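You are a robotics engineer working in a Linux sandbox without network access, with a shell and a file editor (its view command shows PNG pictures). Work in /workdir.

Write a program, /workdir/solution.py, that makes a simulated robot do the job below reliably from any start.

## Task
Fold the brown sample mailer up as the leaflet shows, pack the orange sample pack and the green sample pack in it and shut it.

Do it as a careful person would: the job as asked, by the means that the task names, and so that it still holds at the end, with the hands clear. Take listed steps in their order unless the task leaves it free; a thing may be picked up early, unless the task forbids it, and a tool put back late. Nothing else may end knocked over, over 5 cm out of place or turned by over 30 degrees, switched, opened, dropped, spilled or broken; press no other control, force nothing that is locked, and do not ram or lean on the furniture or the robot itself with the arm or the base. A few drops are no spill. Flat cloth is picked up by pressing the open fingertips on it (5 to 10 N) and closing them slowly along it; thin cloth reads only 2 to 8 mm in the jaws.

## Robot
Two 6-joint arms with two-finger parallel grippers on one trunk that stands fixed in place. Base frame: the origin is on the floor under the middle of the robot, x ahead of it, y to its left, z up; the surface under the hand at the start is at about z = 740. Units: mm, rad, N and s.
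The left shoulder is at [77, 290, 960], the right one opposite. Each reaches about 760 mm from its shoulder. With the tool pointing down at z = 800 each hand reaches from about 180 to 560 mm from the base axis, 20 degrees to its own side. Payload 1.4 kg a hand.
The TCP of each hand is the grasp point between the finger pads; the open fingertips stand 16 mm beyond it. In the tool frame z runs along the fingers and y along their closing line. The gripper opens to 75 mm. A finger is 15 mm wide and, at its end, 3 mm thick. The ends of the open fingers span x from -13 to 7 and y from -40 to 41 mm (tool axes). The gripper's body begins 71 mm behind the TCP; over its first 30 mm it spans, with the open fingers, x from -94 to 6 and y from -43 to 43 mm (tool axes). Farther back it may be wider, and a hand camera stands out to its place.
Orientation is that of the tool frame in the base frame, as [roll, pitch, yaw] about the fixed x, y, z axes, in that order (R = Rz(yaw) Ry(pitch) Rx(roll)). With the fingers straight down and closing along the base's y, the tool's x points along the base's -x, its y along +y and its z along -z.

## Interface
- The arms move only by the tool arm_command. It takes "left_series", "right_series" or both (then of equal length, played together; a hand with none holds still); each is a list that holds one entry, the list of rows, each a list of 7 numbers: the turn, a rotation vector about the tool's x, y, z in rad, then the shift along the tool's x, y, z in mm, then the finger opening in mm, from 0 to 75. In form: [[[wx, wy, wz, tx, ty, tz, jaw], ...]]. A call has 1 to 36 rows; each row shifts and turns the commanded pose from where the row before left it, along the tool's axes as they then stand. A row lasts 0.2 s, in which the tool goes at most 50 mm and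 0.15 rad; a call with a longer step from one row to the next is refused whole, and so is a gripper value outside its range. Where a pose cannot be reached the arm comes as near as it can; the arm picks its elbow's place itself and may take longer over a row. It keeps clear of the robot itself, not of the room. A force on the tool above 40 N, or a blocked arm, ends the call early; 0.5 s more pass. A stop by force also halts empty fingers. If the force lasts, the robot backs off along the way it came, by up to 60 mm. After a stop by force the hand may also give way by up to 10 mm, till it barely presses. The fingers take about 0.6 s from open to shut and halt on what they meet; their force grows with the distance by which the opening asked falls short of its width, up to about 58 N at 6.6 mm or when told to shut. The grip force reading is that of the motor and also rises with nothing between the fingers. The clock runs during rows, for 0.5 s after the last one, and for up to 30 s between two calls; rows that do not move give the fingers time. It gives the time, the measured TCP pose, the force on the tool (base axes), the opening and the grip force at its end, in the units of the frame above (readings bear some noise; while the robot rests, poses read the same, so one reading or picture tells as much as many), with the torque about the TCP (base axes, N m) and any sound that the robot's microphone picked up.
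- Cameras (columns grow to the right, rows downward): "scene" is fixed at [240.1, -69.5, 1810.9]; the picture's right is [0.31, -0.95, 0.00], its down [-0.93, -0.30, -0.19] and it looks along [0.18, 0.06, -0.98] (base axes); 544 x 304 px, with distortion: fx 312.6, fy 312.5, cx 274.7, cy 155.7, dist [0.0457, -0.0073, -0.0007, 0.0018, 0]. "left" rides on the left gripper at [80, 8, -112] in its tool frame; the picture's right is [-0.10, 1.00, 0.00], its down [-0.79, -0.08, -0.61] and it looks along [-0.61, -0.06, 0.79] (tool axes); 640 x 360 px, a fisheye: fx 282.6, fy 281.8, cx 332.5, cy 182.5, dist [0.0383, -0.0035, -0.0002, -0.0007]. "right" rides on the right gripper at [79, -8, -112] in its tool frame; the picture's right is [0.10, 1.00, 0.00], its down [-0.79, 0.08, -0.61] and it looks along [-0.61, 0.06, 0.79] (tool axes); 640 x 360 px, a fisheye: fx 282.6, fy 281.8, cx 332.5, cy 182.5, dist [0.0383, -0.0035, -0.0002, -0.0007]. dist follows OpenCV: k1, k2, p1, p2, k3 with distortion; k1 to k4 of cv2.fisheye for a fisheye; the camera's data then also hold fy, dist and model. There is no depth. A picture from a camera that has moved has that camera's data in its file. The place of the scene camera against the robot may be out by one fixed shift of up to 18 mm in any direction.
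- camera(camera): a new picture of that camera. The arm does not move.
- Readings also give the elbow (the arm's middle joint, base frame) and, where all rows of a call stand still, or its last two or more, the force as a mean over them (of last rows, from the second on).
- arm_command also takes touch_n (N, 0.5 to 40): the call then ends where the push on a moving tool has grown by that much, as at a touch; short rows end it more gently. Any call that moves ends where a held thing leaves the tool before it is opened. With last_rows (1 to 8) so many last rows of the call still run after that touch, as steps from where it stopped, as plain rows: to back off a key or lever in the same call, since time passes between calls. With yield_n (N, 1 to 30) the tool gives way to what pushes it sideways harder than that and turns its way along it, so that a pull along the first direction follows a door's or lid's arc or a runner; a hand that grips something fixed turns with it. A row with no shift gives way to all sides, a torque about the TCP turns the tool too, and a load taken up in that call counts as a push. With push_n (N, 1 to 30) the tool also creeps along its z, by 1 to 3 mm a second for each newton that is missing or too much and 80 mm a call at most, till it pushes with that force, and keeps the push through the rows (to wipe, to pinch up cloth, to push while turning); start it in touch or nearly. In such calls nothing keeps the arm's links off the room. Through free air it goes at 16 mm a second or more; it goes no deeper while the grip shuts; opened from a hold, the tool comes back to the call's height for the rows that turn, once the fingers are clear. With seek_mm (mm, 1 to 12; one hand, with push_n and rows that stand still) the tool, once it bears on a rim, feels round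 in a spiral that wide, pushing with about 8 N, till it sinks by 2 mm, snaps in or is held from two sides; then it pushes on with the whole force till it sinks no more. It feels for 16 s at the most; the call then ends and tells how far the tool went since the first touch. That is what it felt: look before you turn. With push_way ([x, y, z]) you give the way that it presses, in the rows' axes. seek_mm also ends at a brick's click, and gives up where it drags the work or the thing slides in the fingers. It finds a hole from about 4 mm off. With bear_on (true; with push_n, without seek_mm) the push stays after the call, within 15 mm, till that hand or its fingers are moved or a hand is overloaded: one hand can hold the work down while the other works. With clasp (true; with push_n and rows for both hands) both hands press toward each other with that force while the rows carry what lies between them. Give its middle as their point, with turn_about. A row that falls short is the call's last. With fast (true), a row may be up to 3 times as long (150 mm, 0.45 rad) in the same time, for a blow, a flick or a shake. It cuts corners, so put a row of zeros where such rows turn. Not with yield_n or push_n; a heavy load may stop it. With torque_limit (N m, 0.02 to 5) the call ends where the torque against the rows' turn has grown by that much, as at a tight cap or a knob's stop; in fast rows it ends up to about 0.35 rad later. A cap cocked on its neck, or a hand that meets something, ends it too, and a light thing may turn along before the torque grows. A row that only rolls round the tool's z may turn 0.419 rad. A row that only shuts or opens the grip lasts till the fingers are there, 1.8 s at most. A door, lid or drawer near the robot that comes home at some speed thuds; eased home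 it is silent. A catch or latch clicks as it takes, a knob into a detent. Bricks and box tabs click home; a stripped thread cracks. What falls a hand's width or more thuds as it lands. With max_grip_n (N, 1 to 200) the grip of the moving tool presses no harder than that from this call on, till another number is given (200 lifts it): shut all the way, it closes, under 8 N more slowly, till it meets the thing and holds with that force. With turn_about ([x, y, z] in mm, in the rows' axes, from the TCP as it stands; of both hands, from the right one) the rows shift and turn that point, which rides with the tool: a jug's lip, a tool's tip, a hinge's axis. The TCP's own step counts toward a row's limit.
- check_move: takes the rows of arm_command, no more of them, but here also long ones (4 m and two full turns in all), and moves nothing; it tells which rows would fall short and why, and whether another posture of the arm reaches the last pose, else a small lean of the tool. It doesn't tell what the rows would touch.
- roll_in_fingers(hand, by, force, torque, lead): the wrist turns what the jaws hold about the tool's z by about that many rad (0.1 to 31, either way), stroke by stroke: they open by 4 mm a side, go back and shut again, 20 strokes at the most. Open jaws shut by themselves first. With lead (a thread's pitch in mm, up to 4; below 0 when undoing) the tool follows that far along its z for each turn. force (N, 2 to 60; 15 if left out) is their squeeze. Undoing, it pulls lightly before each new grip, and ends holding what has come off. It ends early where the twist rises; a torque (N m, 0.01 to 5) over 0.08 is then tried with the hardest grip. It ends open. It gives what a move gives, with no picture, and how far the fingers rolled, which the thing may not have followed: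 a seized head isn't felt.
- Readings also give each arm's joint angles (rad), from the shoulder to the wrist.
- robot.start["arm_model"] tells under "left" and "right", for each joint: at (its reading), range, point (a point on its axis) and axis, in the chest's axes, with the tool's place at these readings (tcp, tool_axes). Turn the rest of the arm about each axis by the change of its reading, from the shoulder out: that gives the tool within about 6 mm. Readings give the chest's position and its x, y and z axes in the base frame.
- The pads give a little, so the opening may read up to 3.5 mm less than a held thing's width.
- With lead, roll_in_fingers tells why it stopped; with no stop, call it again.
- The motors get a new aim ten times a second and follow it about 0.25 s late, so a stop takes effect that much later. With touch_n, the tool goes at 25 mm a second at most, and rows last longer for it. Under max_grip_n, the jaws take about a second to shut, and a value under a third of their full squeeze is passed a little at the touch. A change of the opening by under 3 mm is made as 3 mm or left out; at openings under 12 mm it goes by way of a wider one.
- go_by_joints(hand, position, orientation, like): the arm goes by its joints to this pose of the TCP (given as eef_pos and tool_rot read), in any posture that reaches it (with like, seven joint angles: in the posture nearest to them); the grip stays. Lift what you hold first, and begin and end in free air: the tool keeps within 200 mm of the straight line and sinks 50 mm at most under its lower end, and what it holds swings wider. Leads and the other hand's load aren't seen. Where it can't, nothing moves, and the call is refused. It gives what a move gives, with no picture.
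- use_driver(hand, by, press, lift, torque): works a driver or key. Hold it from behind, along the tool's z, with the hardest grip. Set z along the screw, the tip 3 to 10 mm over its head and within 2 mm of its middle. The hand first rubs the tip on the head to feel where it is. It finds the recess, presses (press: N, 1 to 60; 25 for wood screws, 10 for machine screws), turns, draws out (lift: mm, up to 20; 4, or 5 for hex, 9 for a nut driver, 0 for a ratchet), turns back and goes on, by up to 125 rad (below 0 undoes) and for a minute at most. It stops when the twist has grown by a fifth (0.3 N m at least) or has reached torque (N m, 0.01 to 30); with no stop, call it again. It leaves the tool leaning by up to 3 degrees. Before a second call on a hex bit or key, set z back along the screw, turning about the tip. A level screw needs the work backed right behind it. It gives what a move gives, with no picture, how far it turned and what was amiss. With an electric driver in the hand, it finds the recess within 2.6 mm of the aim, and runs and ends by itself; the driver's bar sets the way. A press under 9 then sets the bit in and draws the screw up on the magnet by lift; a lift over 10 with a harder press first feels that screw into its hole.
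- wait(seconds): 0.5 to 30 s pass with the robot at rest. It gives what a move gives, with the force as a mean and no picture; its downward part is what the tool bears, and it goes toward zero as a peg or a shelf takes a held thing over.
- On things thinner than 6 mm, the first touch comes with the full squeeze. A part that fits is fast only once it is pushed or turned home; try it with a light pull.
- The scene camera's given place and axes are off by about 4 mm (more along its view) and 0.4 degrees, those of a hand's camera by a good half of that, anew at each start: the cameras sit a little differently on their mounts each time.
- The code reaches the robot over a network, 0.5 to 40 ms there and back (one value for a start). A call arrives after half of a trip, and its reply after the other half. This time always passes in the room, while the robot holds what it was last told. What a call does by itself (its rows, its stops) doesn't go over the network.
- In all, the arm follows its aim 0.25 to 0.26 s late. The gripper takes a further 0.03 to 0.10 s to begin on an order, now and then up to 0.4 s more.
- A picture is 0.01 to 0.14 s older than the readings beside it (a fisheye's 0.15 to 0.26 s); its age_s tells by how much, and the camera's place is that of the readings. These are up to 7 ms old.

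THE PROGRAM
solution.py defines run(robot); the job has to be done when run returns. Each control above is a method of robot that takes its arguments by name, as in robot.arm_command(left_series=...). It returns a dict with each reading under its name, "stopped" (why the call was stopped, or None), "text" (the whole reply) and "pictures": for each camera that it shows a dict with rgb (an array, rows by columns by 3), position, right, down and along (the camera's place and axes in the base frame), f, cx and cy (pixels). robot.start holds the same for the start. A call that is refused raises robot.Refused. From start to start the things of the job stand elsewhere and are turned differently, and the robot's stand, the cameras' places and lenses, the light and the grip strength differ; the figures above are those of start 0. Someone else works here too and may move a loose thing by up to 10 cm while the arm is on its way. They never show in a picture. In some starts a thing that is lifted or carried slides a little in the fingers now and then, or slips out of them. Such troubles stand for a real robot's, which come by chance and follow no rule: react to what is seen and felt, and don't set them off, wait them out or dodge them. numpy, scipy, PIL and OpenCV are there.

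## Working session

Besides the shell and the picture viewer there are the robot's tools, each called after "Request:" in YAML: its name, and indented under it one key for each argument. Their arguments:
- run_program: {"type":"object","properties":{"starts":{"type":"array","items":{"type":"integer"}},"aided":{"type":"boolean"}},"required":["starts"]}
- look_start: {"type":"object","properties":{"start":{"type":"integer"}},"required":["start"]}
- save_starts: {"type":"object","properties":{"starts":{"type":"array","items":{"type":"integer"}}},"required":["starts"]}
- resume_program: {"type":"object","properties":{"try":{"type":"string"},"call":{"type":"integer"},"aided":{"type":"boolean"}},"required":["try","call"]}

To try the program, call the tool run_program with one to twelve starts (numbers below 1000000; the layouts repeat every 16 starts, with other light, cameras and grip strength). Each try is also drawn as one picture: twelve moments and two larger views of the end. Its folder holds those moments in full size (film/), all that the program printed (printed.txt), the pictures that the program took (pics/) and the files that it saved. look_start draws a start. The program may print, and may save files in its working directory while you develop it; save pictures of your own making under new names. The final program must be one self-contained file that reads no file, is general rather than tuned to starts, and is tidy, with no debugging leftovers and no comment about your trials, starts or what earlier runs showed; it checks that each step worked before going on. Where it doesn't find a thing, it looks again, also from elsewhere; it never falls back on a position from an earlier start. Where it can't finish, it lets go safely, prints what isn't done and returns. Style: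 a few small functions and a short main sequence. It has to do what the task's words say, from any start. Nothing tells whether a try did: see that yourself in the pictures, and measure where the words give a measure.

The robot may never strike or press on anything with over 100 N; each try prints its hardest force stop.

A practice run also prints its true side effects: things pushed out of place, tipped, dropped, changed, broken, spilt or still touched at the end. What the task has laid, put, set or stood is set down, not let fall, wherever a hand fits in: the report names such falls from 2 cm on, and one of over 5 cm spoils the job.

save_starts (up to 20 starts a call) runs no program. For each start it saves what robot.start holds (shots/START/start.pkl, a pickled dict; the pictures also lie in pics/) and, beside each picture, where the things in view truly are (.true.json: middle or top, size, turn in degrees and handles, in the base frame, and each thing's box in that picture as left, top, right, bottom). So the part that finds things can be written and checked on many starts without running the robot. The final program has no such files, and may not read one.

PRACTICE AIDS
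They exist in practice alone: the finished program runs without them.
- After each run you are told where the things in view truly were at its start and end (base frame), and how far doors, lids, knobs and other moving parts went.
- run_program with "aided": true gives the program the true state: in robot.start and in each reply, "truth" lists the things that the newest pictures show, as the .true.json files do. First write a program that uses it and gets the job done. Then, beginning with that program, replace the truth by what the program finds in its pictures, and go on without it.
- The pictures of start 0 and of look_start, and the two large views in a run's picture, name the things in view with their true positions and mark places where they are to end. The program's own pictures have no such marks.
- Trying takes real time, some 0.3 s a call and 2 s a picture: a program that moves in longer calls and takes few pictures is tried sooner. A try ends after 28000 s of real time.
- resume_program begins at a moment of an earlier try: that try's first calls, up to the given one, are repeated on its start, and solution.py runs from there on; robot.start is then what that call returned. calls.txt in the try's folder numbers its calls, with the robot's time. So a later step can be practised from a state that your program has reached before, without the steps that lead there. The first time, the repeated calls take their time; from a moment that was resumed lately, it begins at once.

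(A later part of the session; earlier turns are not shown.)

```bash
cd /workdir && cat src/d_tray.py
```

```text
# ---------------------------------------------------------------- holding and shifting the mailer

def lift(cell, hand, z):
    (p, R), jaw = cell.aim(hand), cell.arms[hand].jaw
    cell.go(hand, free(p + UP, R, jaw), free([*p[:2], max(z, p[2])], R, jaw))


def pin(cell, hand, u, v, R, force, high):
    """Hold the floor down with the shut fingers."""
    cell.travel(**{hand: at([u, v, high], R)})
    cell.go(hand, at([u, v, 9], R), at([u, v, 4], R), at([u, v, CARD], R, push=-force * UP))


def clamp(cell, hand):
    """Take hold of the finished side wall."""
    s, R = SIDE[hand], tool(0, -50)
    cell.travel(**{hand: at([-20, 200 * s, 110], R, 40)})
    cell.go(hand, at([-30, 95 * s, 90], R, 40), at([-18, 95 * s, 30], R, 40), rest=1)
    check(cell.grip(hand, 0, 25) > 5, "the side wall is not in the jaws")
    cell.go(hand, at([-18, 95 * s, 30], R, push=-5 * UP))


def unclamp(cell, hand):
    s, R = SIDE[hand], tool(0, -44)
    cell.go(hand, free(*cell.aim(hand)))
    cell.grip(hand, 34)
    cell.go(hand, at([-14, 95 * s, 78], R, 34), at([-14, 220 * s, 92], R, 34))
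    watch(cell, hand)


def steady(cell, hand):
    """Have this hand hold the mailer while the other works, unless it does so already."""
    if cell.aim(hand)[0][2] < 45:
        return
    if hand + " outer" in cell.locked:
        clamp(cell, hand)
    else:
        pin(cell, hand, 0, 25 * SIDE[hand], tool(-85 * SIDE[hand], -30), 22, 100)


def slide(cell, goal):
    """Slide the mailer under the fingertips of both hands, which run ahead by as much as it has been seen to lag."""
    lag = {1: 9, -1: 9}

    def spot(place, s):
        return compose(frame(place), (spots[s], DOWN))[0]

    def touch(s, z, force=0, t=0):
        ahead = cell.frame()[1].T @ ways[s] * lag[s] * t * (force > 0)
        return at(spots[s] + z * UP + ahead, tool(-90 * s - start[2] - move[2] * t, -15), push=-force * UP)

    for _ in range(6):
        start, move = cell.place, goal - cell.place
        if norm(move * [1, 0.8, 3]) < 7:
            return
        spots = {s: rz(-move[2] / 2 - start[2]) @ [0, 100 * s, 0] for s in lag}
        ways = {s: spot(goal, s) - spot(start, s) for s in lag}
        ways = {s: way / max(norm(way), 4) for s, way in ways.items()}
        cell.travel(**{hand: touch(s, 60) for hand, s in SIDE.items()})
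        cell.go_both(lambda s: [touch(s, 12)])
        cell.go_both(lambda s: [touch(s, 4), touch(s, CARD, 5)], speed=30)
        paths = {hand: [] for hand in SIDE}
        for t in np.linspace(0, 1, int(norm(move * [1, 1, 2]) / 8) + 6):
            cell.place = start + move * t
            for hand, s in SIDE.items():
                paths[hand].append((cell.to_base(*touch(s, CARD, 5, t)[:2]), 0, cell.arms[hand].load))
        cell.play(paths, rest=1)
        cell.go_both(lambda s: [touch(s, 8, 0, 1), touch(s, 60, 0, 1)])
        look(cell)
        for s in lag:
            lag[s] = np.clip(lag[s] + 0.7 * (spot(goal, s) - spot(cell.place, s)) @ ways[s], 2, 25)
    check(norm((goal - cell.place) * [1, 0.8, 3]) < 14, "the mailer does not come to its place")


def lay_blank(cell):
    """Bring the blank square in front of the robot and measure the arms on it there."""
    slide(cell, FLAT_PLACE)
    calibrate(cell)


# ---------------------------------------------------------------- folding the tray
# The card springs back by about two fifths, so whatever has to stand by itself is bent well beyond upright.

def pinch_up(cell, hand, name, crease, length, yaw, pitch, top):
    """Start a crease: grip the flat panel from its edge to just behind the crease, press down and roll the hand."""
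    way, crease = np.r_[PANELS[name][2], 0.0], np.r_[crease, 0.0]
    outer, jaw = int(np.sign(tool(yaw)[:, 1] @ way)), min(75, length + 12)
    R = tool(yaw, pitch, -3 * outer)

    def rolled(roll):
        behind = np.interp(roll, [0, top], [9, 2])
        stop = at(crease - way * (behind + 1.5) + CARD * UP, tool(yaw, pitch - max(roll, 0) * 0.3, outer * roll),
                  length + behind - roll / 20, -outer, -24 * UP)
        return stop._replace(jaw=length + behind - 3 - roll / 15)

    cell.travel(**{hand: at(crease + way * (length + 8) + 80 * UP, R, jaw, outer)})
    cell.go(hand, at(crease + way * (length + 8) + 4 * UP, R, jaw, outer), max_grip_n=200)
    cell.settle(hand, 1)
    cell.go(hand, at(crease + way * (length + 7), R, jaw, outer),
            at(crease + way * (length + 1.5), R, jaw, outer, -2 * UP), speed=15)
    cell.go(hand, at(crease + way * (length - jaw - 1.5) + CARD * UP, R, jaw, -outer, -24 * UP), speed=25)
    cell.go(hand, rolled(-3)._replace(jaw=length + 6), rest=2, max_grip_n=16)
    for half in (0, top / 2):
        cell.go(hand, *map(rolled, np.linspace(half, half + top / 2, 4)), speed=40)
    cell.go(hand, rolled(top)._replace(load=rolled(top).load / 3))
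    cell.go(hand, at(crease - way * 3 + 4 * UP, rolled(top).R, 75, -outer), rest=2, max_grip_n=200)
    cell.go(hand, at(crease + way * length / 2 + 70 * UP, R, 75))
    cell.angles[name] = top - 25
    look(cell)


def start_side(cell, hand):
    """Turn up the end of the side strip, so that a finger gets under it."""
    pinch_up(cell, hand, hand + " inner", (-10, 168 * SIDE[hand]), 59.8, 0, -8, 40)
    check(cell.angles[hand + " inner"] > 10, "the side strip still lies flat")


def overbend(cell, hand, stop, end, angle, top, flex, most):
    """Follow an end wall's arc to the top angle, pushing the harder the more the hand lags, and let the crease set."""
    force = 6
    for _ in range(30):
        cell.go(hand, stop(angle, force), speed=40)
        lag = (cell.aim(hand)[0] - cell.tip(hand)[0]) @ [-end * sin(angle), 0, cos(angle)] + flex * force
        if angle == top and (lag < 2 or force >= most):
            break
        force = np.clip(force + np.interp(angle, [110, 150], [0.25, 0.5]) * np.clip(lag, -6, 10), 3, most)
        angle = min(top, angle + 10 * (lag < 8))
    cell.go(hand, stop(angle, force * 0.6))
    cell.wait(7)


def under_lid(a, jaw=26, v=70, back=None, lag=8):
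    """The left hand's open fingers around the lid's left edge, when the lid points at a degrees."""
    R = tool(0, -9 - (v - 70) / 7 + np.interp(a, [60, 140], [0, 8]), -np.interp(a, [50, 110, 140], [81, 68, 66]))
    R, back = R @ rz(max(a - lag, 3)), back or a
    return free([61.5 + 63 * cos(back) + 77 * cos(a), v, 63 * sin(back) + 77 * sin(a)] - R @ [6.5, jaw / 2, 0], R, jaw)


def holding_lid(back, a, jaw=0, force=0):
    """The left hand's fingers on the lid, pushing the back wall's top along its arc."""
    up_lid, push = 77 * np.array([cos(a), 0, sin(a)]), force * np.array([-sin(back), 0, cos(back)])
    R = ry(-a) @ tool(0, 28, -90)
    return Stop(up_lid + [61.5 + 63 * cos(back), 68, 1.5 + 63 * sin(back)], R, jaw,
                np.r_[push, np.cross(R @ TIP - up_lid, push)])


def take_lid(cell):
    """Press the turned-up front wall down, which tips the blank; catch the lid, hold the floor and raise the lid."""
    def press(u, z, roll, jaw, finger, force):
        return at([u, -15, z], tool(90, -25, roll), jaw, finger, -force * UP)

    cell.travel(right=press(-106, 80, -12, 75, 1, 0))
    cell.go("right", press(-106, 30, -12, 75, 1, 0), press(-106, 12, -12, 75, 1, 3), press(-106, 3, -12, 75, 1, 12), speed=50)
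    cell.travel(left=under_lid(25, 75, 185))
    cell.go("left", under_lid(4.5, 75, 170), under_lid(4.5, 75), speed=80)
    cell.go("left", under_lid(22), speed=60)
    cell.go("right", press(-30, 3, 0, 75, -1, 18), press(-30, 3, 14, 75, -1, 22), speed=40)
    cell.go("right", press(-30, 3, 14, 20, -1, 22), press(-30, 3, -2, 20, -1, 22), speed=20)
    cell.go("left", *map(under_lid, range(25, 81, 5)), speed=90)
    cell.go("left", holding_lid(80, 87, 14), speed=40)
    cell.angles["back"] = 5
    check(cell.grip("left", 0, 45) > 0.8, "the lid is not in the jaws")


def raise_back(cell):
    for _ in range(3):
        if cell.angles["front"] < 17:
            pinch_up(cell, "right", "front", (-61.5, 35), 62.5, 90, -14, 45)
    check(cell.angles["front"] > 15, "the front wall still lies flat")
    take_lid(cell)
    cell.angles.update({"back": 85, "lid": -41, "left back ear": -45, "right back ear": -45})
    overbend(cell, "left", lambda back, force: holding_lid(back, np.interp(back, [80, 105, 150], [87, 76, 80]), 0, force),
             end=1, angle=88, top=164, flex=0.25, most=24)
    cell.go("left", *[holding_lid(back, 80) for back in range(154, 93, -5)], speed=60)
    cell.grip("left", 40)
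    cell.go("left", under_lid(72, 50, 70, 94, 0), under_lid(50, 60, 70, 94, 0), under_lid(50, 60, 190, 94, 0))
    lift(cell, "right", 70)
    look(cell)
    check(cell.angles["back"] > 68, "the back wall does not stand")


def behind_front(a, force=5, off=0):
    """The right hand's fingertips under or behind the front wall, pushing it up."""
    upright = np.clip((a - 60) / 40, 0, 1)
    r, outward = 62 - 12 * upright, np.interp(a, [10, 15, 35, 60, 110, 130], [-2, -6, -6, 0, 0, 1])
    z = 1.5 + r * sin(a) - 14 * (1 - upright) - (2 + off) * cos(a) * upright
    push = [force * sin(a) - outward * cos(a), 0, (force * cos(a) + outward * sin(a)) * np.clip((a - 15) / 15, 0, 1)]
    return at([-61.5 - r * cos(a) - (4 + off) * sin(a), -25, max(1, z)], tool(90, -43, -12), push=push)


def raise_front(cell):
    slide(cell, WORK_PLACE)
    if cell.angles["front"] < 6:
        pinch_up(cell, "right", "front", (-61.5, 35), 62.5, 90, -14, 35)
    R, pinning = behind_front(0).R, tool(-90, -44)
    cell.travel(right=at([-135, -25, 70], R), left=at([20, 220, 130], tool(-45, -35)))
    pin(cell, "left", 14, 8, pinning, 26, 80)
    cell.go("left", at([14, 8, CARD], pinning, push=(-3, 0, -26)))
    cell.go("right", at([-131, -25, 10], R))
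    cell.go("right", at([-131, -25, 2], R), *map(behind_front, range(10, 46, 5)), speed=40)
    cell.angles.update({"front": 88, "left front ear": -24, "right front ear": -24})
    cell.go("right", *map(behind_front, range(50, 121, 5)), speed=50)
    overbend(cell, "right", behind_front, end=-1, angle=121, top=156, flex=0.15, most=17)
    cell.go("right", *[behind_front(a, 0, 8) for a in range(145, 75, -10)], speed=80)
    lift(cell, "right", 100)
    look(cell, "right")
    check(cell.angles["front"] > 70, "the front wall does not stand")


def behind_ear(s, end, a, r=42, off=0, dv=0, z=None):
    """Shut fingers behind an ear (end: 1 back, -1 front) that is turned in by a degrees, r from its crease."""
    lean = np.interp(a, [-40, -5, 35, 100, 150], [3, 17, 17, -15, -24] if end > 0 else [0, 16, 16, 0, 0])
    yaw = np.interp(a, [20, 100], [93, 82]) if end > 0 else 76
    R = ry(end * lean) @ tool(yaw * s, np.interp(a, [-40, 0, 90], [40, 36, 32]))
    point = [end * (61.5 - r * sin(a) + (off + 4) * cos(a)), s * (94.8 + dv + r * cos(a) + (off + 1.5) * sin(a)),
             z or np.interp(a, [-40, 0, 70, 160], [34, 24, 30, 16])]
    return free(point - R @ [6.5, 0, 0], R)


def fold_ear(cell, hand, end):
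    s = SIDE[hand]
    behind = partial(behind_ear, s, end)
    outside = behind(-55, 62, dv=45)
    cell.travel(**{hand: at([outside.p[0] * 0.7, 230 * s, 130], tool(20 * s, 5))})
    cell.travel(**{hand: outside.moved(30 * UP)})
    cell.go(hand, behind(-65, 62, dv=20), behind(-65, 62, dv=-12), behind(-45, 56, dv=-18), behind(-20, 56, dv=-18), speed=70)
    cell.go(hand, *[behind(a, np.interp(a, [30, 70], [38, 42])) for a in np.linspace(0, 162, 28)], speed=50, rest=3)
    cell.wait(5)
    cell.go(hand, *[behind(a, off=3, z=16) for a in (130, 110, 90, 70)], behind(60, dv=60, z=50))


def fold_ears(cell, hand):
    if cell.aim(hand)[0][2] < 45:
        lift(cell, hand, 110)
        look(cell)
    steady(cell, OTHER[hand])
    look(cell, hand)
    for end, name in ((-1, hand + " front ear"), (1, hand + " back ear")):
        for _ in range(2):
            if cell.angles[name] < 70:
                cell.angles[name] = 90
                fold_ear(cell, hand, end)
                look(cell, hand)
        check(cell.angles[name] > 70, "the %s does not stay in" % name)


def draw_ends_together(cell):
    """Squeeze the tops of the two left ears toward each other, which draws both end walls inward."""
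    R = tool(86, 50)

    def astride(z, jaw, force=0):
        return at([2, 72, z], R, jaw, push=-force * UP)

    cell.travel(left=at([0, 170, 90], R, 72))
    cell.go("left", at([0, 150, 85], R, 72), astride(80, 72))
    cell.go("left", astride(66, 72), astride(58, 72, 5), speed=30)
    cell.go("left", astride(55, 56, 8), astride(52, 38, 9), speed=8, rest=1)
    cell.go("left", astride(80, 38), at([0, 170, 110], R))
    cell.angles.update(front=90, back=90)


def ease_end_out(cell, end):
    """Push an end wall that leans inward to just beyond upright."""
    def inside(u, z=52):
        return free([end * u, 54, z], tool(76, 20))

    cell.travel(left=at([0, 170, 110], tool(76, 20)))
    cell.go("left", inside(10, 100), inside(40, 90), inside(44))
    cell.go("left", inside(48), speed=20)
    cell.settle("left", 0.7)
    cell.go("left", inside(56), speed=15, rest=1)
    cell.go("left", inside(45), inside(20, 100), at([0, 170, 120], tool(60, 20)))


def square_ends(cell):
    """The inner walls only go down between end walls that stand upright or lean out a little."""
    for _ in range(5):
        low, high = sorted([cell.angles["front"], cell.angles["back"]])
        if low > 85 and high < 90.3:
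            return
        cell.travel(left=at([0, 230, 130], tool(20, 5)))
        if low < 85:
            draw_ends_together(cell)
        else:
            ease_end_out(cell, 1 if high == cell.angles["back"] else -1)
        look(cell, "left")
    check(all(84 < cell.angles[end] < 91 for end in ("front", "back")), "the end walls are not upright")


def raise_side(cell, hand):
    """Get the shut fingers under the end of the side strip and swing it upright."""
    s = SIDE[hand]

    def under(a, r):
        R = tool(0, np.interp(a, [40, 90], [-22, -47]), -s * np.interp(a, [0, 30, 90], [47, 50, 30]))
        return at([np.interp(a, [40, 90], [-3, 17]), s * (101 + r * cos(a)), r * sin(a)], R)

    cell.travel(**{hand: under(30, 165)})
    cell.go(hand, under(6, 150))
    cell.go(hand, under(0.8, 140), speed=40)
    cell.settle(hand, 1)
    cell.go(hand, under(0.9, 122), speed=40)
    cell.go(hand, *[under(a, np.interp(a, [5, 30, 90], [119, 112, 108])) for a in (*range(5, 85, 10), 87)], speed=80)


def roll_side(cell, hand):
    """The inner finger (at v, z) rolls the strip over the ears while the outer one (at w) backs the outer wall."""
    s = SIDE[hand]
    way = [(81, 111, 101, 28), (69, 107, 107, 27), (60, 99, 112, 25), (52, 89, 114, 23), (47, 78, 113, 22), (46, 64, 112, 20),
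           (48, 49, 110, 16), (55, 35, 104, 12), (66, 25, 102, 6), (78, 21, 102, 2), (87, 20, 100, 0)]
    cell.go(hand, *[at([20, s * v, z], tool(0, -47, -roll * s), (w - v) / cos(roll), -s) for v, z, w, roll in way],
            speed=50, rest=1)


def lock_tabs(cell, hand):
    """With the fingers astride the wall, the gripper's body presses its top down till the tabs click into the floor.
    The fingers keep the inner wall over the slots, so lightly that it can still slide."""
    s, clicks = SIDE[hand], cell.clicks

    def astride(z, force, jaw, outward=0):
        return Stop(np.array([24, (101 - max(jaw, 10) / 2) * s, z]), tool(0, -47), jaw, np.r_[0, outward * s, -force, 0, 0, 0.0])

    def press(jaw, enough, outward=0):
        for i in range(12):
            cell.go(hand, astride(max(10, 13.7 - 0.6 * i), 2.5 + 2 * i, jaw, outward), speed=20, rest=2)
            if cell.clicks > clicks or i and cell.pressure(hand) > enough:
                return

    cell.go(hand, astride(16, 0, 13), astride(14, 2, 19), speed=20, max_grip_n=200)
    press(19, 23)
    for squeeze in (3, 4, 2, 5, 3, 6, 4, 8, 3, 5):
        cell.go(hand, astride(17, 0, 14), speed=20)
        cell.go(hand, astride(17, 0, 0), rest=8, max_grip_n=squeeze)
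        cell.go(hand, astride(16, 0, 0, 8), speed=20, rest=3)
        check(cell.gap(hand) > 6, "the side wall is not in the jaws")
        if cell.state[hand + "_grasp_force"] < 15:
            press(0, 26, 8)
        if cell.clicks > clicks:
            break
    check(cell.clicks > clicks, "the tabs do not click")
    cell.go(hand, astride(12.5, 6, 14), rest=2)
    cell.go(hand, astride(9, 3, 14))
    cell.go(hand, astride(9, 3, 0), rest=2, max_grip_n=25)


def close_side(cell, hand):
    if cell.aim(hand)[0][2] < 45:
        lift(cell, hand, 110)
    steady(cell, OTHER[hand])
    look(cell, hand)
    check(cell.angles[hand + " outer"] < 25, "the side wall is half rolled and loose")
    cell.angles[hand + " outer"] = 20
    raise_side(cell, hand)
    roll_side(cell, hand)
    lock_tabs(cell, hand)
    cell.locked.update({hand + " outer": 90, hand + " rim": 88, hand + " inner": 91, hand + " front ear": 90, hand + " back ear": 90})
    cell.angles.update(cell.locked)


def release_tray(cell):
    for hand in ("right", "left"):
        if cell.aim(hand)[0][2] < 45:
            cell.go(hand, free(*cell.aim(hand)).moved(9 * UP), speed=20)
            unclamp(cell, hand)
    look(cell)
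```

```bash
cd /workdir && cat src/e_packs.py src/f_lid.py
```

```text
# ---------------------------------------------------------------- the packs (each hand has the one on its side)

def see_pack(cell, hand):
    """Place (u, v, yaw) of the hand's pack, if its camera shows it."""
    found = find_pack(*cell.view(hand)[:2], PACK[hand], cell.shape())
    if found is not None:
        return np.r_[(found[:2] - cell.place[:2]) @ cell.frame()[1][:2, :2], (found[2] - cell.place[2]) % 180]


def seek_pack(cell, hand):
    for x, y, pitch in ((340, 370, -10), (300, 330, 10), (380, 300, -25), (330, 480, 0), (350, 200, 0)):
        pose = np.array([x, y * SIDE[hand], TABLE + 225]), tool(0, pitch)
        cell.play({hand: cell.swing(hand, pose, 75)}, rest=3, max_grip_n=200)
        pack = see_pack(cell, hand)
        if pack is not None:
            return pack
    raise Failed("the %s pack is not to be seen" % PACK[hand])


def holds_pack(cell, hand):
    return cell.arms[hand].jaw == 0 and cell.gap(hand) > 16


def in_tray(pack):
    return pack is not None and abs(pack[0]) < 48 and abs(pack[1]) < 70


def take_pack(cell, hand, pack):
    """Close in on the pack, seeing it anew on the way, and grip it across."""
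    def around(R, back):
        return at(np.r_[pack[:2], 5] + R @ [back / 5, 0, -back], R, 75)

    def merit(choice):
        room = min(8, *(cell.room(hand, around(choice[0], b)) for b in (0, 90)))
        return room - 0.01 * norm(choice[0] - cell.aim(hand)[1]) * (back < 80)

    back = 80
    for _ in range(10):
        R, pitch = max(((tool(pack[2] + half, pitch, roll), pitch)
                        for roll in (0, -12, 12) for pitch in (-25, -10, 5, 20) for half in (0, 180)), key=merit)
        cell.travel(**{hand: around(R, back)}, rest=3)
        before, pack = pack, see_pack(cell, hand)
        if pack is None:
            lift(cell, hand, 110)
            pack, back = seek_pack(cell, hand), 80
        elif norm(pack[:2] - before[:2]) > 15 or abs(sin(pack[2] - before[2])) > 0.15:
            back = 80
        elif back > 30:
            back = 30
        else:
            cell.go(hand, around(R, 0), speed=50)
            cell.settle(hand, 1.5)
            cell.grip(hand, 0, 10)
            if holds_pack(cell, hand):
                cell.pitch_on_pack[hand] = pitch
                return
            cell.grip(hand, 75)
            back = 80
    raise Failed("the %s pack cannot be gripped" % PACK[hand])


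def put_aside(cell, hand, high):
    """Carry the held pack clear of the folding and set it down. Tells whether it stayed in the fingers."""
    p, R = cell.from_base((np.r_[ASIDE[hand], 800], tool(0, cell.pitch_on_pack[hand])))
    lift(cell, hand, high)
    cell.go(hand, at([*p[:2], high], R))
    held = holds_pack(cell, hand)
    if held:
        cell.go(hand, at([*p[:2], 5], R), speed=40, rest=1)
        cell.grip(hand, 70)
    lift(cell, hand, 70)
    watch(cell, hand)
    return held


def clear_pack(cell, hand):
    take_pack(cell, hand, seek_pack(cell, hand))
    check(put_aside(cell, hand, 22), "the pack slipped")


def lower_pack(cell, hand, over):
    """Set the held pack down across the tray: the orange one at the back, the green one before it."""
    s = SIDE[hand]
    cell.travel(**{hand: over(-10, 100, v=230 * s)})
    cell.go(hand, over(0, 95), over(20 * s, 80, -15 * s))
    u, lean = (28, -15) if s > 0 else (-13, 0)
    for stop in [over(27 * s, z, -15 * s) for z in (40, 24, 13)] + [over(u, 9 - lean / 4, lean)]:
        if holds_pack(cell, hand) and cell.pressure(hand) < 9:
            cell.go(hand, stop, speed=40, rest=1)
    if holds_pack(cell, hand):
        cell.grip(hand, 50)
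    (p, R), jaw = cell.aim(hand), cell.arms[hand].jaw
    cell.go(hand, free([p[0] - R[0, 2] * 0.7 * (98 - p[2]), 0, 98], R, jaw))


def stow_pack(cell, hand):
    def over(u, z, lean=0, v=0, jaw=0):
        return at([u, v, z], ry(lean) @ tool(-90 * s, cell.pitch_on_pack[hand]))._replace(jaw=jaw)

    s, pack = SIDE[hand], seek_pack(cell, hand)
    if not in_tray(pack):
        take_pack(cell, hand, pack)
        lift(cell, hand, 93)
        if holds_pack(cell, hand):
            lower_pack(cell, hand, over)
            cell.go(hand, over(0, 110, v=70 * s, jaw=75), rest=3)
            pack = see_pack(cell, hand)
            cell.go(hand, over(-10, 110, v=230 * s, jaw=75))
    look(cell)
    check(in_tray(pack), "the %s pack is not in the tray" % PACK[hand])


def clear_front(cell):
    """Slide back a pack that lies where the tuck flap has to go down."""
    R = ry(-10) @ tool(90, -25)
    for hand in ("left", "right", "right"):
        pack = see_pack(cell, hand)
        if pack is None or abs(pack[0]) > 60 or abs(pack[1]) > 70:
            continue
        edge = pack[0] - 50 * abs(cos(pack[2])) - 22.5 * abs(sin(pack[2]))
        if edge < -47:
            u, to = pack[0] + 5, pack[0] + 5 - 38 - edge
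            cell.travel(right=at([u - 25, -110, 120], R))
            cell.go("right", at([u - 12, -20, 85], R), at([u - 2, 0, 32], R))
            cell.go("right", at([u, 0, 22], R, push=-2 * UP), at([to, 0, 22], R, push=(2, 0, -2)), speed=25, rest=1)
            cell.go("right", at([to, 0, 30], R), at([-40, -20, 85], R), at([-50, -110, 120], R))
            look(cell)

# ---------------------------------------------------------------- the lid
# a is the direction in which the lid points: 0 away from the robot, 90 up, 180 shut.

def lid_direction(cell):
    return cell.angles["back"] + cell.angles["lid"]


def on_lid(a, along, v, inward=0):
    return np.array([62.5 + along * cos(a) - inward * sin(a), v, 64.6 + along * sin(a) + inward * cos(a)])


def shift_tray(cell, place):
    """Slide the tray by the wall that the left hand holds."""
    stop = free(*cell.aim("left"))
    cell.place = place
    cell.go("left", stop, speed=40, rest=2)


def holding_tuck(a, t, jaw=0, v=-62):
    """The right hand's fingers on the tuck flap, which points at t degrees."""
    return free(on_lid(a, 119.4 + 36 * cos(t - a), v, 36 * sin(t - a)), ry(-t) @ tool(0, 25, 90), jaw)


def bend_tuck(cell):
    """Bend the tuck flap in and draw the lid upright by it."""
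    clamp(cell, "left")
    shift_tray(cell, TUCK_PLACE)
    look(cell, "right")
    a = lid_direction(cell)
    t = max(90, a + cell.angles["tuck"])
    around = holding_tuck(a, a + cell.angles["tuck"], 55)._replace(R=holding_tuck(a, t).R)
    cell.travel(right=around.moved([0, -90, 20]))
    cell.go("right", around.moved([0, -40, 0]), around)
    cell.go("right", holding_tuck(a, t, 8), speed=30)
    check(cell.grip("right", 0, 15) > 0.8, "the tuck flap is not in the jaws")
    cell.angles.update(tuck=60, lid=0)
    cell.go("right", *[holding_tuck(a, bent) for bent in np.linspace(t, 168, 12)], speed=60)
    cell.wait(4)
    cell.go("right", *[holding_tuck(raised, 165) for raised in np.linspace(a, 108, 8)], speed=60, rest=12)
    cell.grip("right", 55)
    cell.go("right", holding_tuck(96, 158, 55, -170))
    shift_tray(cell, LID_PLACE)
    unclamp(cell, "left")
    look(cell)
    check(cell.angles["tuck"] > 35 and lid_direction(cell) > 75, "the tuck flap does not stay bent")


def holding_wing(s, a, w, jaw=0, out=36):
    return free(on_lid(a, 62, s * (86.7 + out * cos(w)), out * sin(w)), ry(-a) @ rx(s * max(w, 14)) @ tool(0, 18, -90 * s), jaw)


def around_wing(s, a, v, jaw, inward):
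    """One finger behind the lid, the other before the wing."""
    return free(on_lid(a, 65, s * v, inward - jaw / 2), ry(-a) @ tool(0, 20, -90 * s), jaw)


def take_wings(cell, a, hands):
    w = {SIDE[hand]: cell.angles[hand + " wing"] for hand in hands}
    cell.travel(**{hand: holding_wing(SIDE[hand], a, w[SIDE[hand]], 50, 110) for hand in hands})
    cell.go_both(lambda s: [holding_wing(s, a, w[s], 50)], hands)
    cell.go_both(lambda s: [holding_wing(s, a, w[s], 12)], hands, rest=1)
    cell.go_both(lambda s: [holding_wing(s, a, max(w[s], 14))], hands, rest=2, max_grip_n=15)
    check(all(cell.gap(hand) > 0.8 for hand in hands), "a wing is not in the jaws")
    cell.go_both(lambda s: [holding_wing(s, a, bent) for bent in (30, 45, 30, 20)], hands, speed=70)


def turn_wing_in(cell, hand, a):
    s = SIDE[hand]
    cell.angles[hand + " wing"] = 66
    cell.go(hand, *[holding_wing(s, a, w) for w in np.linspace(20, 118, 14)], speed=70)
    cell.wait(4)
    cell.go(hand, *[holding_wing(s, a, w) for w in np.linspace(118, 66, 6)])
    cell.grip(hand, 24)
    cell.go(hand, holding_wing(s, a, 66, 24, 75), holding_wing(s, a, 40, 24, 80), around_wing(s, a, 130, 60, 25))


def bend_wings(cell):
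    """Turn each wing in as far as the wrist goes, then squeeze it toward the lid; the other hand holds the lid."""
    a, flat = lid_direction(cell), [hand for hand in SIDE if cell.angles[hand + " wing"] < 45]
    if flat:
        take_wings(cell, a, flat)
    for hand, s in SIDE.items():
        around = partial(around_wing, s, a)
        if hand in flat:
            turn_wing_in(cell, hand, a)
        else:
            cell.travel(**{hand: around(170, 60, 25)})
        cell.go(hand, around(110, 60, 25))
        cell.angles[hand + " wing"] = 90
        cell.go(hand, around(75, 55, 27), around(66, 33, 30), around(55, 28, 26), around(52, 19, 17.5), speed=40, rest=2)
    cell.wait(6)
    cell.go_both(lambda s: [around_wing(s, a, 60, 34, 30), around_wing(s, a, 90, 40, 32), around_wing(s, a, 150, 40, 30)])
    look(cell)
    check(all(cell.angles[hand + " wing"] > 78 for hand in SIDE), "a wing does not stay in")


def across(front, rear, lean=0, push=0):
    """The right hand's fingertips at two points of the mailer's middle plane."""
    R = ry(np.degrees(np.arctan2(front[2] - rear[2], rear[0] - front[0])) + lean) @ tool(90, -40)
    gap = norm(front - rear)
    return Stop(front - R[:, 1] * gap / 2 + 3.5 * UP, R, gap, np.r_[-push * UP, 0, 0, 0])


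def over_tuck_crease(a, tuck, wider=0, push=0):
    """One fingertip on the tuck flap and one on the lid: their distance sets the flap's angle."""
    def on_tuck(t):
        return on_lid(a, 119.4 + down * cos(t) + 1.5 * sin(t), -5, down * sin(t) - 1.5 * cos(t))

    down, spanned = np.interp(a, [95, 120, 150], [32, 38, 36]), tuck if a > 99 else 108
    rear = on_lid(a, np.interp(a, [90, 120, 150], [99, 90, 84]), -5, -1.5)
    stop = across(on_tuck(spanned), rear, -wider / 3 - max(0, 110 - a) / 3, push)
    return stop.moved(on_tuck(tuck) - on_tuck(spanned) - stop.R[:, 1] * wider / 2)._replace(jaw=stop.jaw + wider)


def lead_tuck_in(cell):
    """Swing the lid down with the flap curled in, till the flap's edge is behind the front wall."""
    a, backing = lid_direction(cell), ry(15) @ tool(-88, -40)
    check(a < 106, "the lid is neither open nor shut")
    a = min(a, 99)
    cell.travel(right=at([20, -180, 215], tool(90, -35), 60), left=at([70, 190, 120], backing))
    above = over_tuck_crease(a, 45, 22)
    cell.go("right", above.moved([-30, -60, 22]), above.moved([8, 0, 22]))
    cell.go("right", *[over_tuck_crease(a, *grip) for grip in ((45, 22), (65, 18), (80, 8), (90, 0))], speed=40)
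    cell.angles.update(lid=90, tuck=90)
    cell.go("right", *[over_tuck_crease(b, 90) for b in ((a + 100) / 2, *range(100, 131, 5))], speed=30)
    cell.go("left", at([115, 40, 60], backing), at([105, -8, 35], backing))
    cell.go("left", at([68, -8, 35], backing, push=(-3, 0, 0)), speed=40)
    cell.go("right", over_tuck_crease(135, 118), over_tuck_crease(140, 118), speed=40)
    cell.go("right", over_tuck_crease(145, 118), over_tuck_crease(150, 116), speed=30)
    cell.go("right", over_tuck_crease(156, 114, push=2), over_tuck_crease(161, 110, push=3), speed=30, rest=1)
    for b, front in ((163, (-58, 75)), (167, (-64, 92)), (174, (-64, 88))):
        cell.go("right", across(np.array([front[0], -5, front[1]]), on_lid(b, 84, -5, -1.5), push=3), speed=30)
    cell.go("left", at([80, -8, 35], backing), speed=30)
    cell.go("left", at([105, 30, 50], backing), at([70, 190, 120], backing))


def shut_lid(cell):
    R = tool(90, -30)
    if lid_direction(cell) < 150:
        clear_front(cell)
        lead_tuck_in(cell)
    cell.go("right", at([-48, -5, 100], R, cell.arms["right"].jaw), at([-42, 0, 86], R), speed=50)
    for z, force in ((74, 3), (67, 5), (66, 8), (66, 11)):
        if cell.pressure("right") < 20:
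            cell.go("right", at([-42, 0, z], R, push=-force * UP), speed=30, rest=2)
    height = cell.tip("right")[0][2]
    lift(cell, "right", 120)
    look(cell)
    check(height < 67 and cell.angles["lid"] > 78 and cell.angles["tuck"] > 60, "the lid does not go down flush")


# ---------------------------------------------------------------- the job

def let_go(cell):
    """Set down a pack that is still held, free both hands and bring them up."""
    for hand, arm in cell.arms.items():
        for _ in range(2):
            try:
                if holds_pack(cell, hand) and cell.gap(hand) > 35:
                    put_aside(cell, hand, 100)
                p, R = cell.tip(hand)
                if norm(arm.aim[0] - watch_pose(hand)[0]) > 30:
                    jaw = min(75, cell.gap(hand) + 20 * (cell.gap(hand) > 0.8))
                    cell.go(hand, free(p + 3 * UP, R, jaw), rest=2, max_grip_n=200)
                    cell.go(hand, free(p + (85 * UP if p[2] < 70 else -80 * R[:, 2]), R, jaw))
                    watch(cell, hand)
                break
            except (Failed, cell.robot.Refused) as trouble:
                print("While letting go:", trouble)


def persist(cell, step, *args):
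    """Every step ends with its own check. After a miss: let go, look again and do it from the state that shows."""
    for attempt in range(4):
        try:
            if attempt and step is not calibrate:
                look(cell)
            step(cell, *args)
            return True
        except (Failed, cell.robot.Refused) as trouble:
            print("Trouble:", trouble)
            let_go(cell)
    return False


STEPS = [("find the blank", calibrate),
         ("move the orange pack aside", clear_pack, "left"),
         ("move the green pack aside", clear_pack, "right"),
         ("lay the blank square", lay_blank),
         ("turn up the left strip's end", start_side, "left"),
         ("turn up the right strip's end", start_side, "right"),
         ("raise the back wall", raise_back),
         ("raise the front wall", raise_front),
         ("fold the right ears in", fold_ears, "right"),
         ("fold the left ears in", fold_ears, "left"),
         ("square the end walls", square_ends),
         ("roll and lock the left wall", close_side, "left"),
         ("roll and lock the right wall", close_side, "right"),
         ("let the tray stand", release_tray),
         ("pack the orange pack", stow_pack, "left"),
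         ("pack the green pack", stow_pack, "right"),
         ("bend the tuck flap", bend_tuck),
         ("bend the lid's wings", bend_wings),
         ("shut the lid", shut_lid)]


def run(robot):
    cell = Cell(robot)
    for i, (what, *step) in enumerate(STEPS):
        if not persist(cell, *step):
            print("Not done:", "; ".join(rest[0] for rest in STEPS[i:]))
            return
        print("Done:", what)
```

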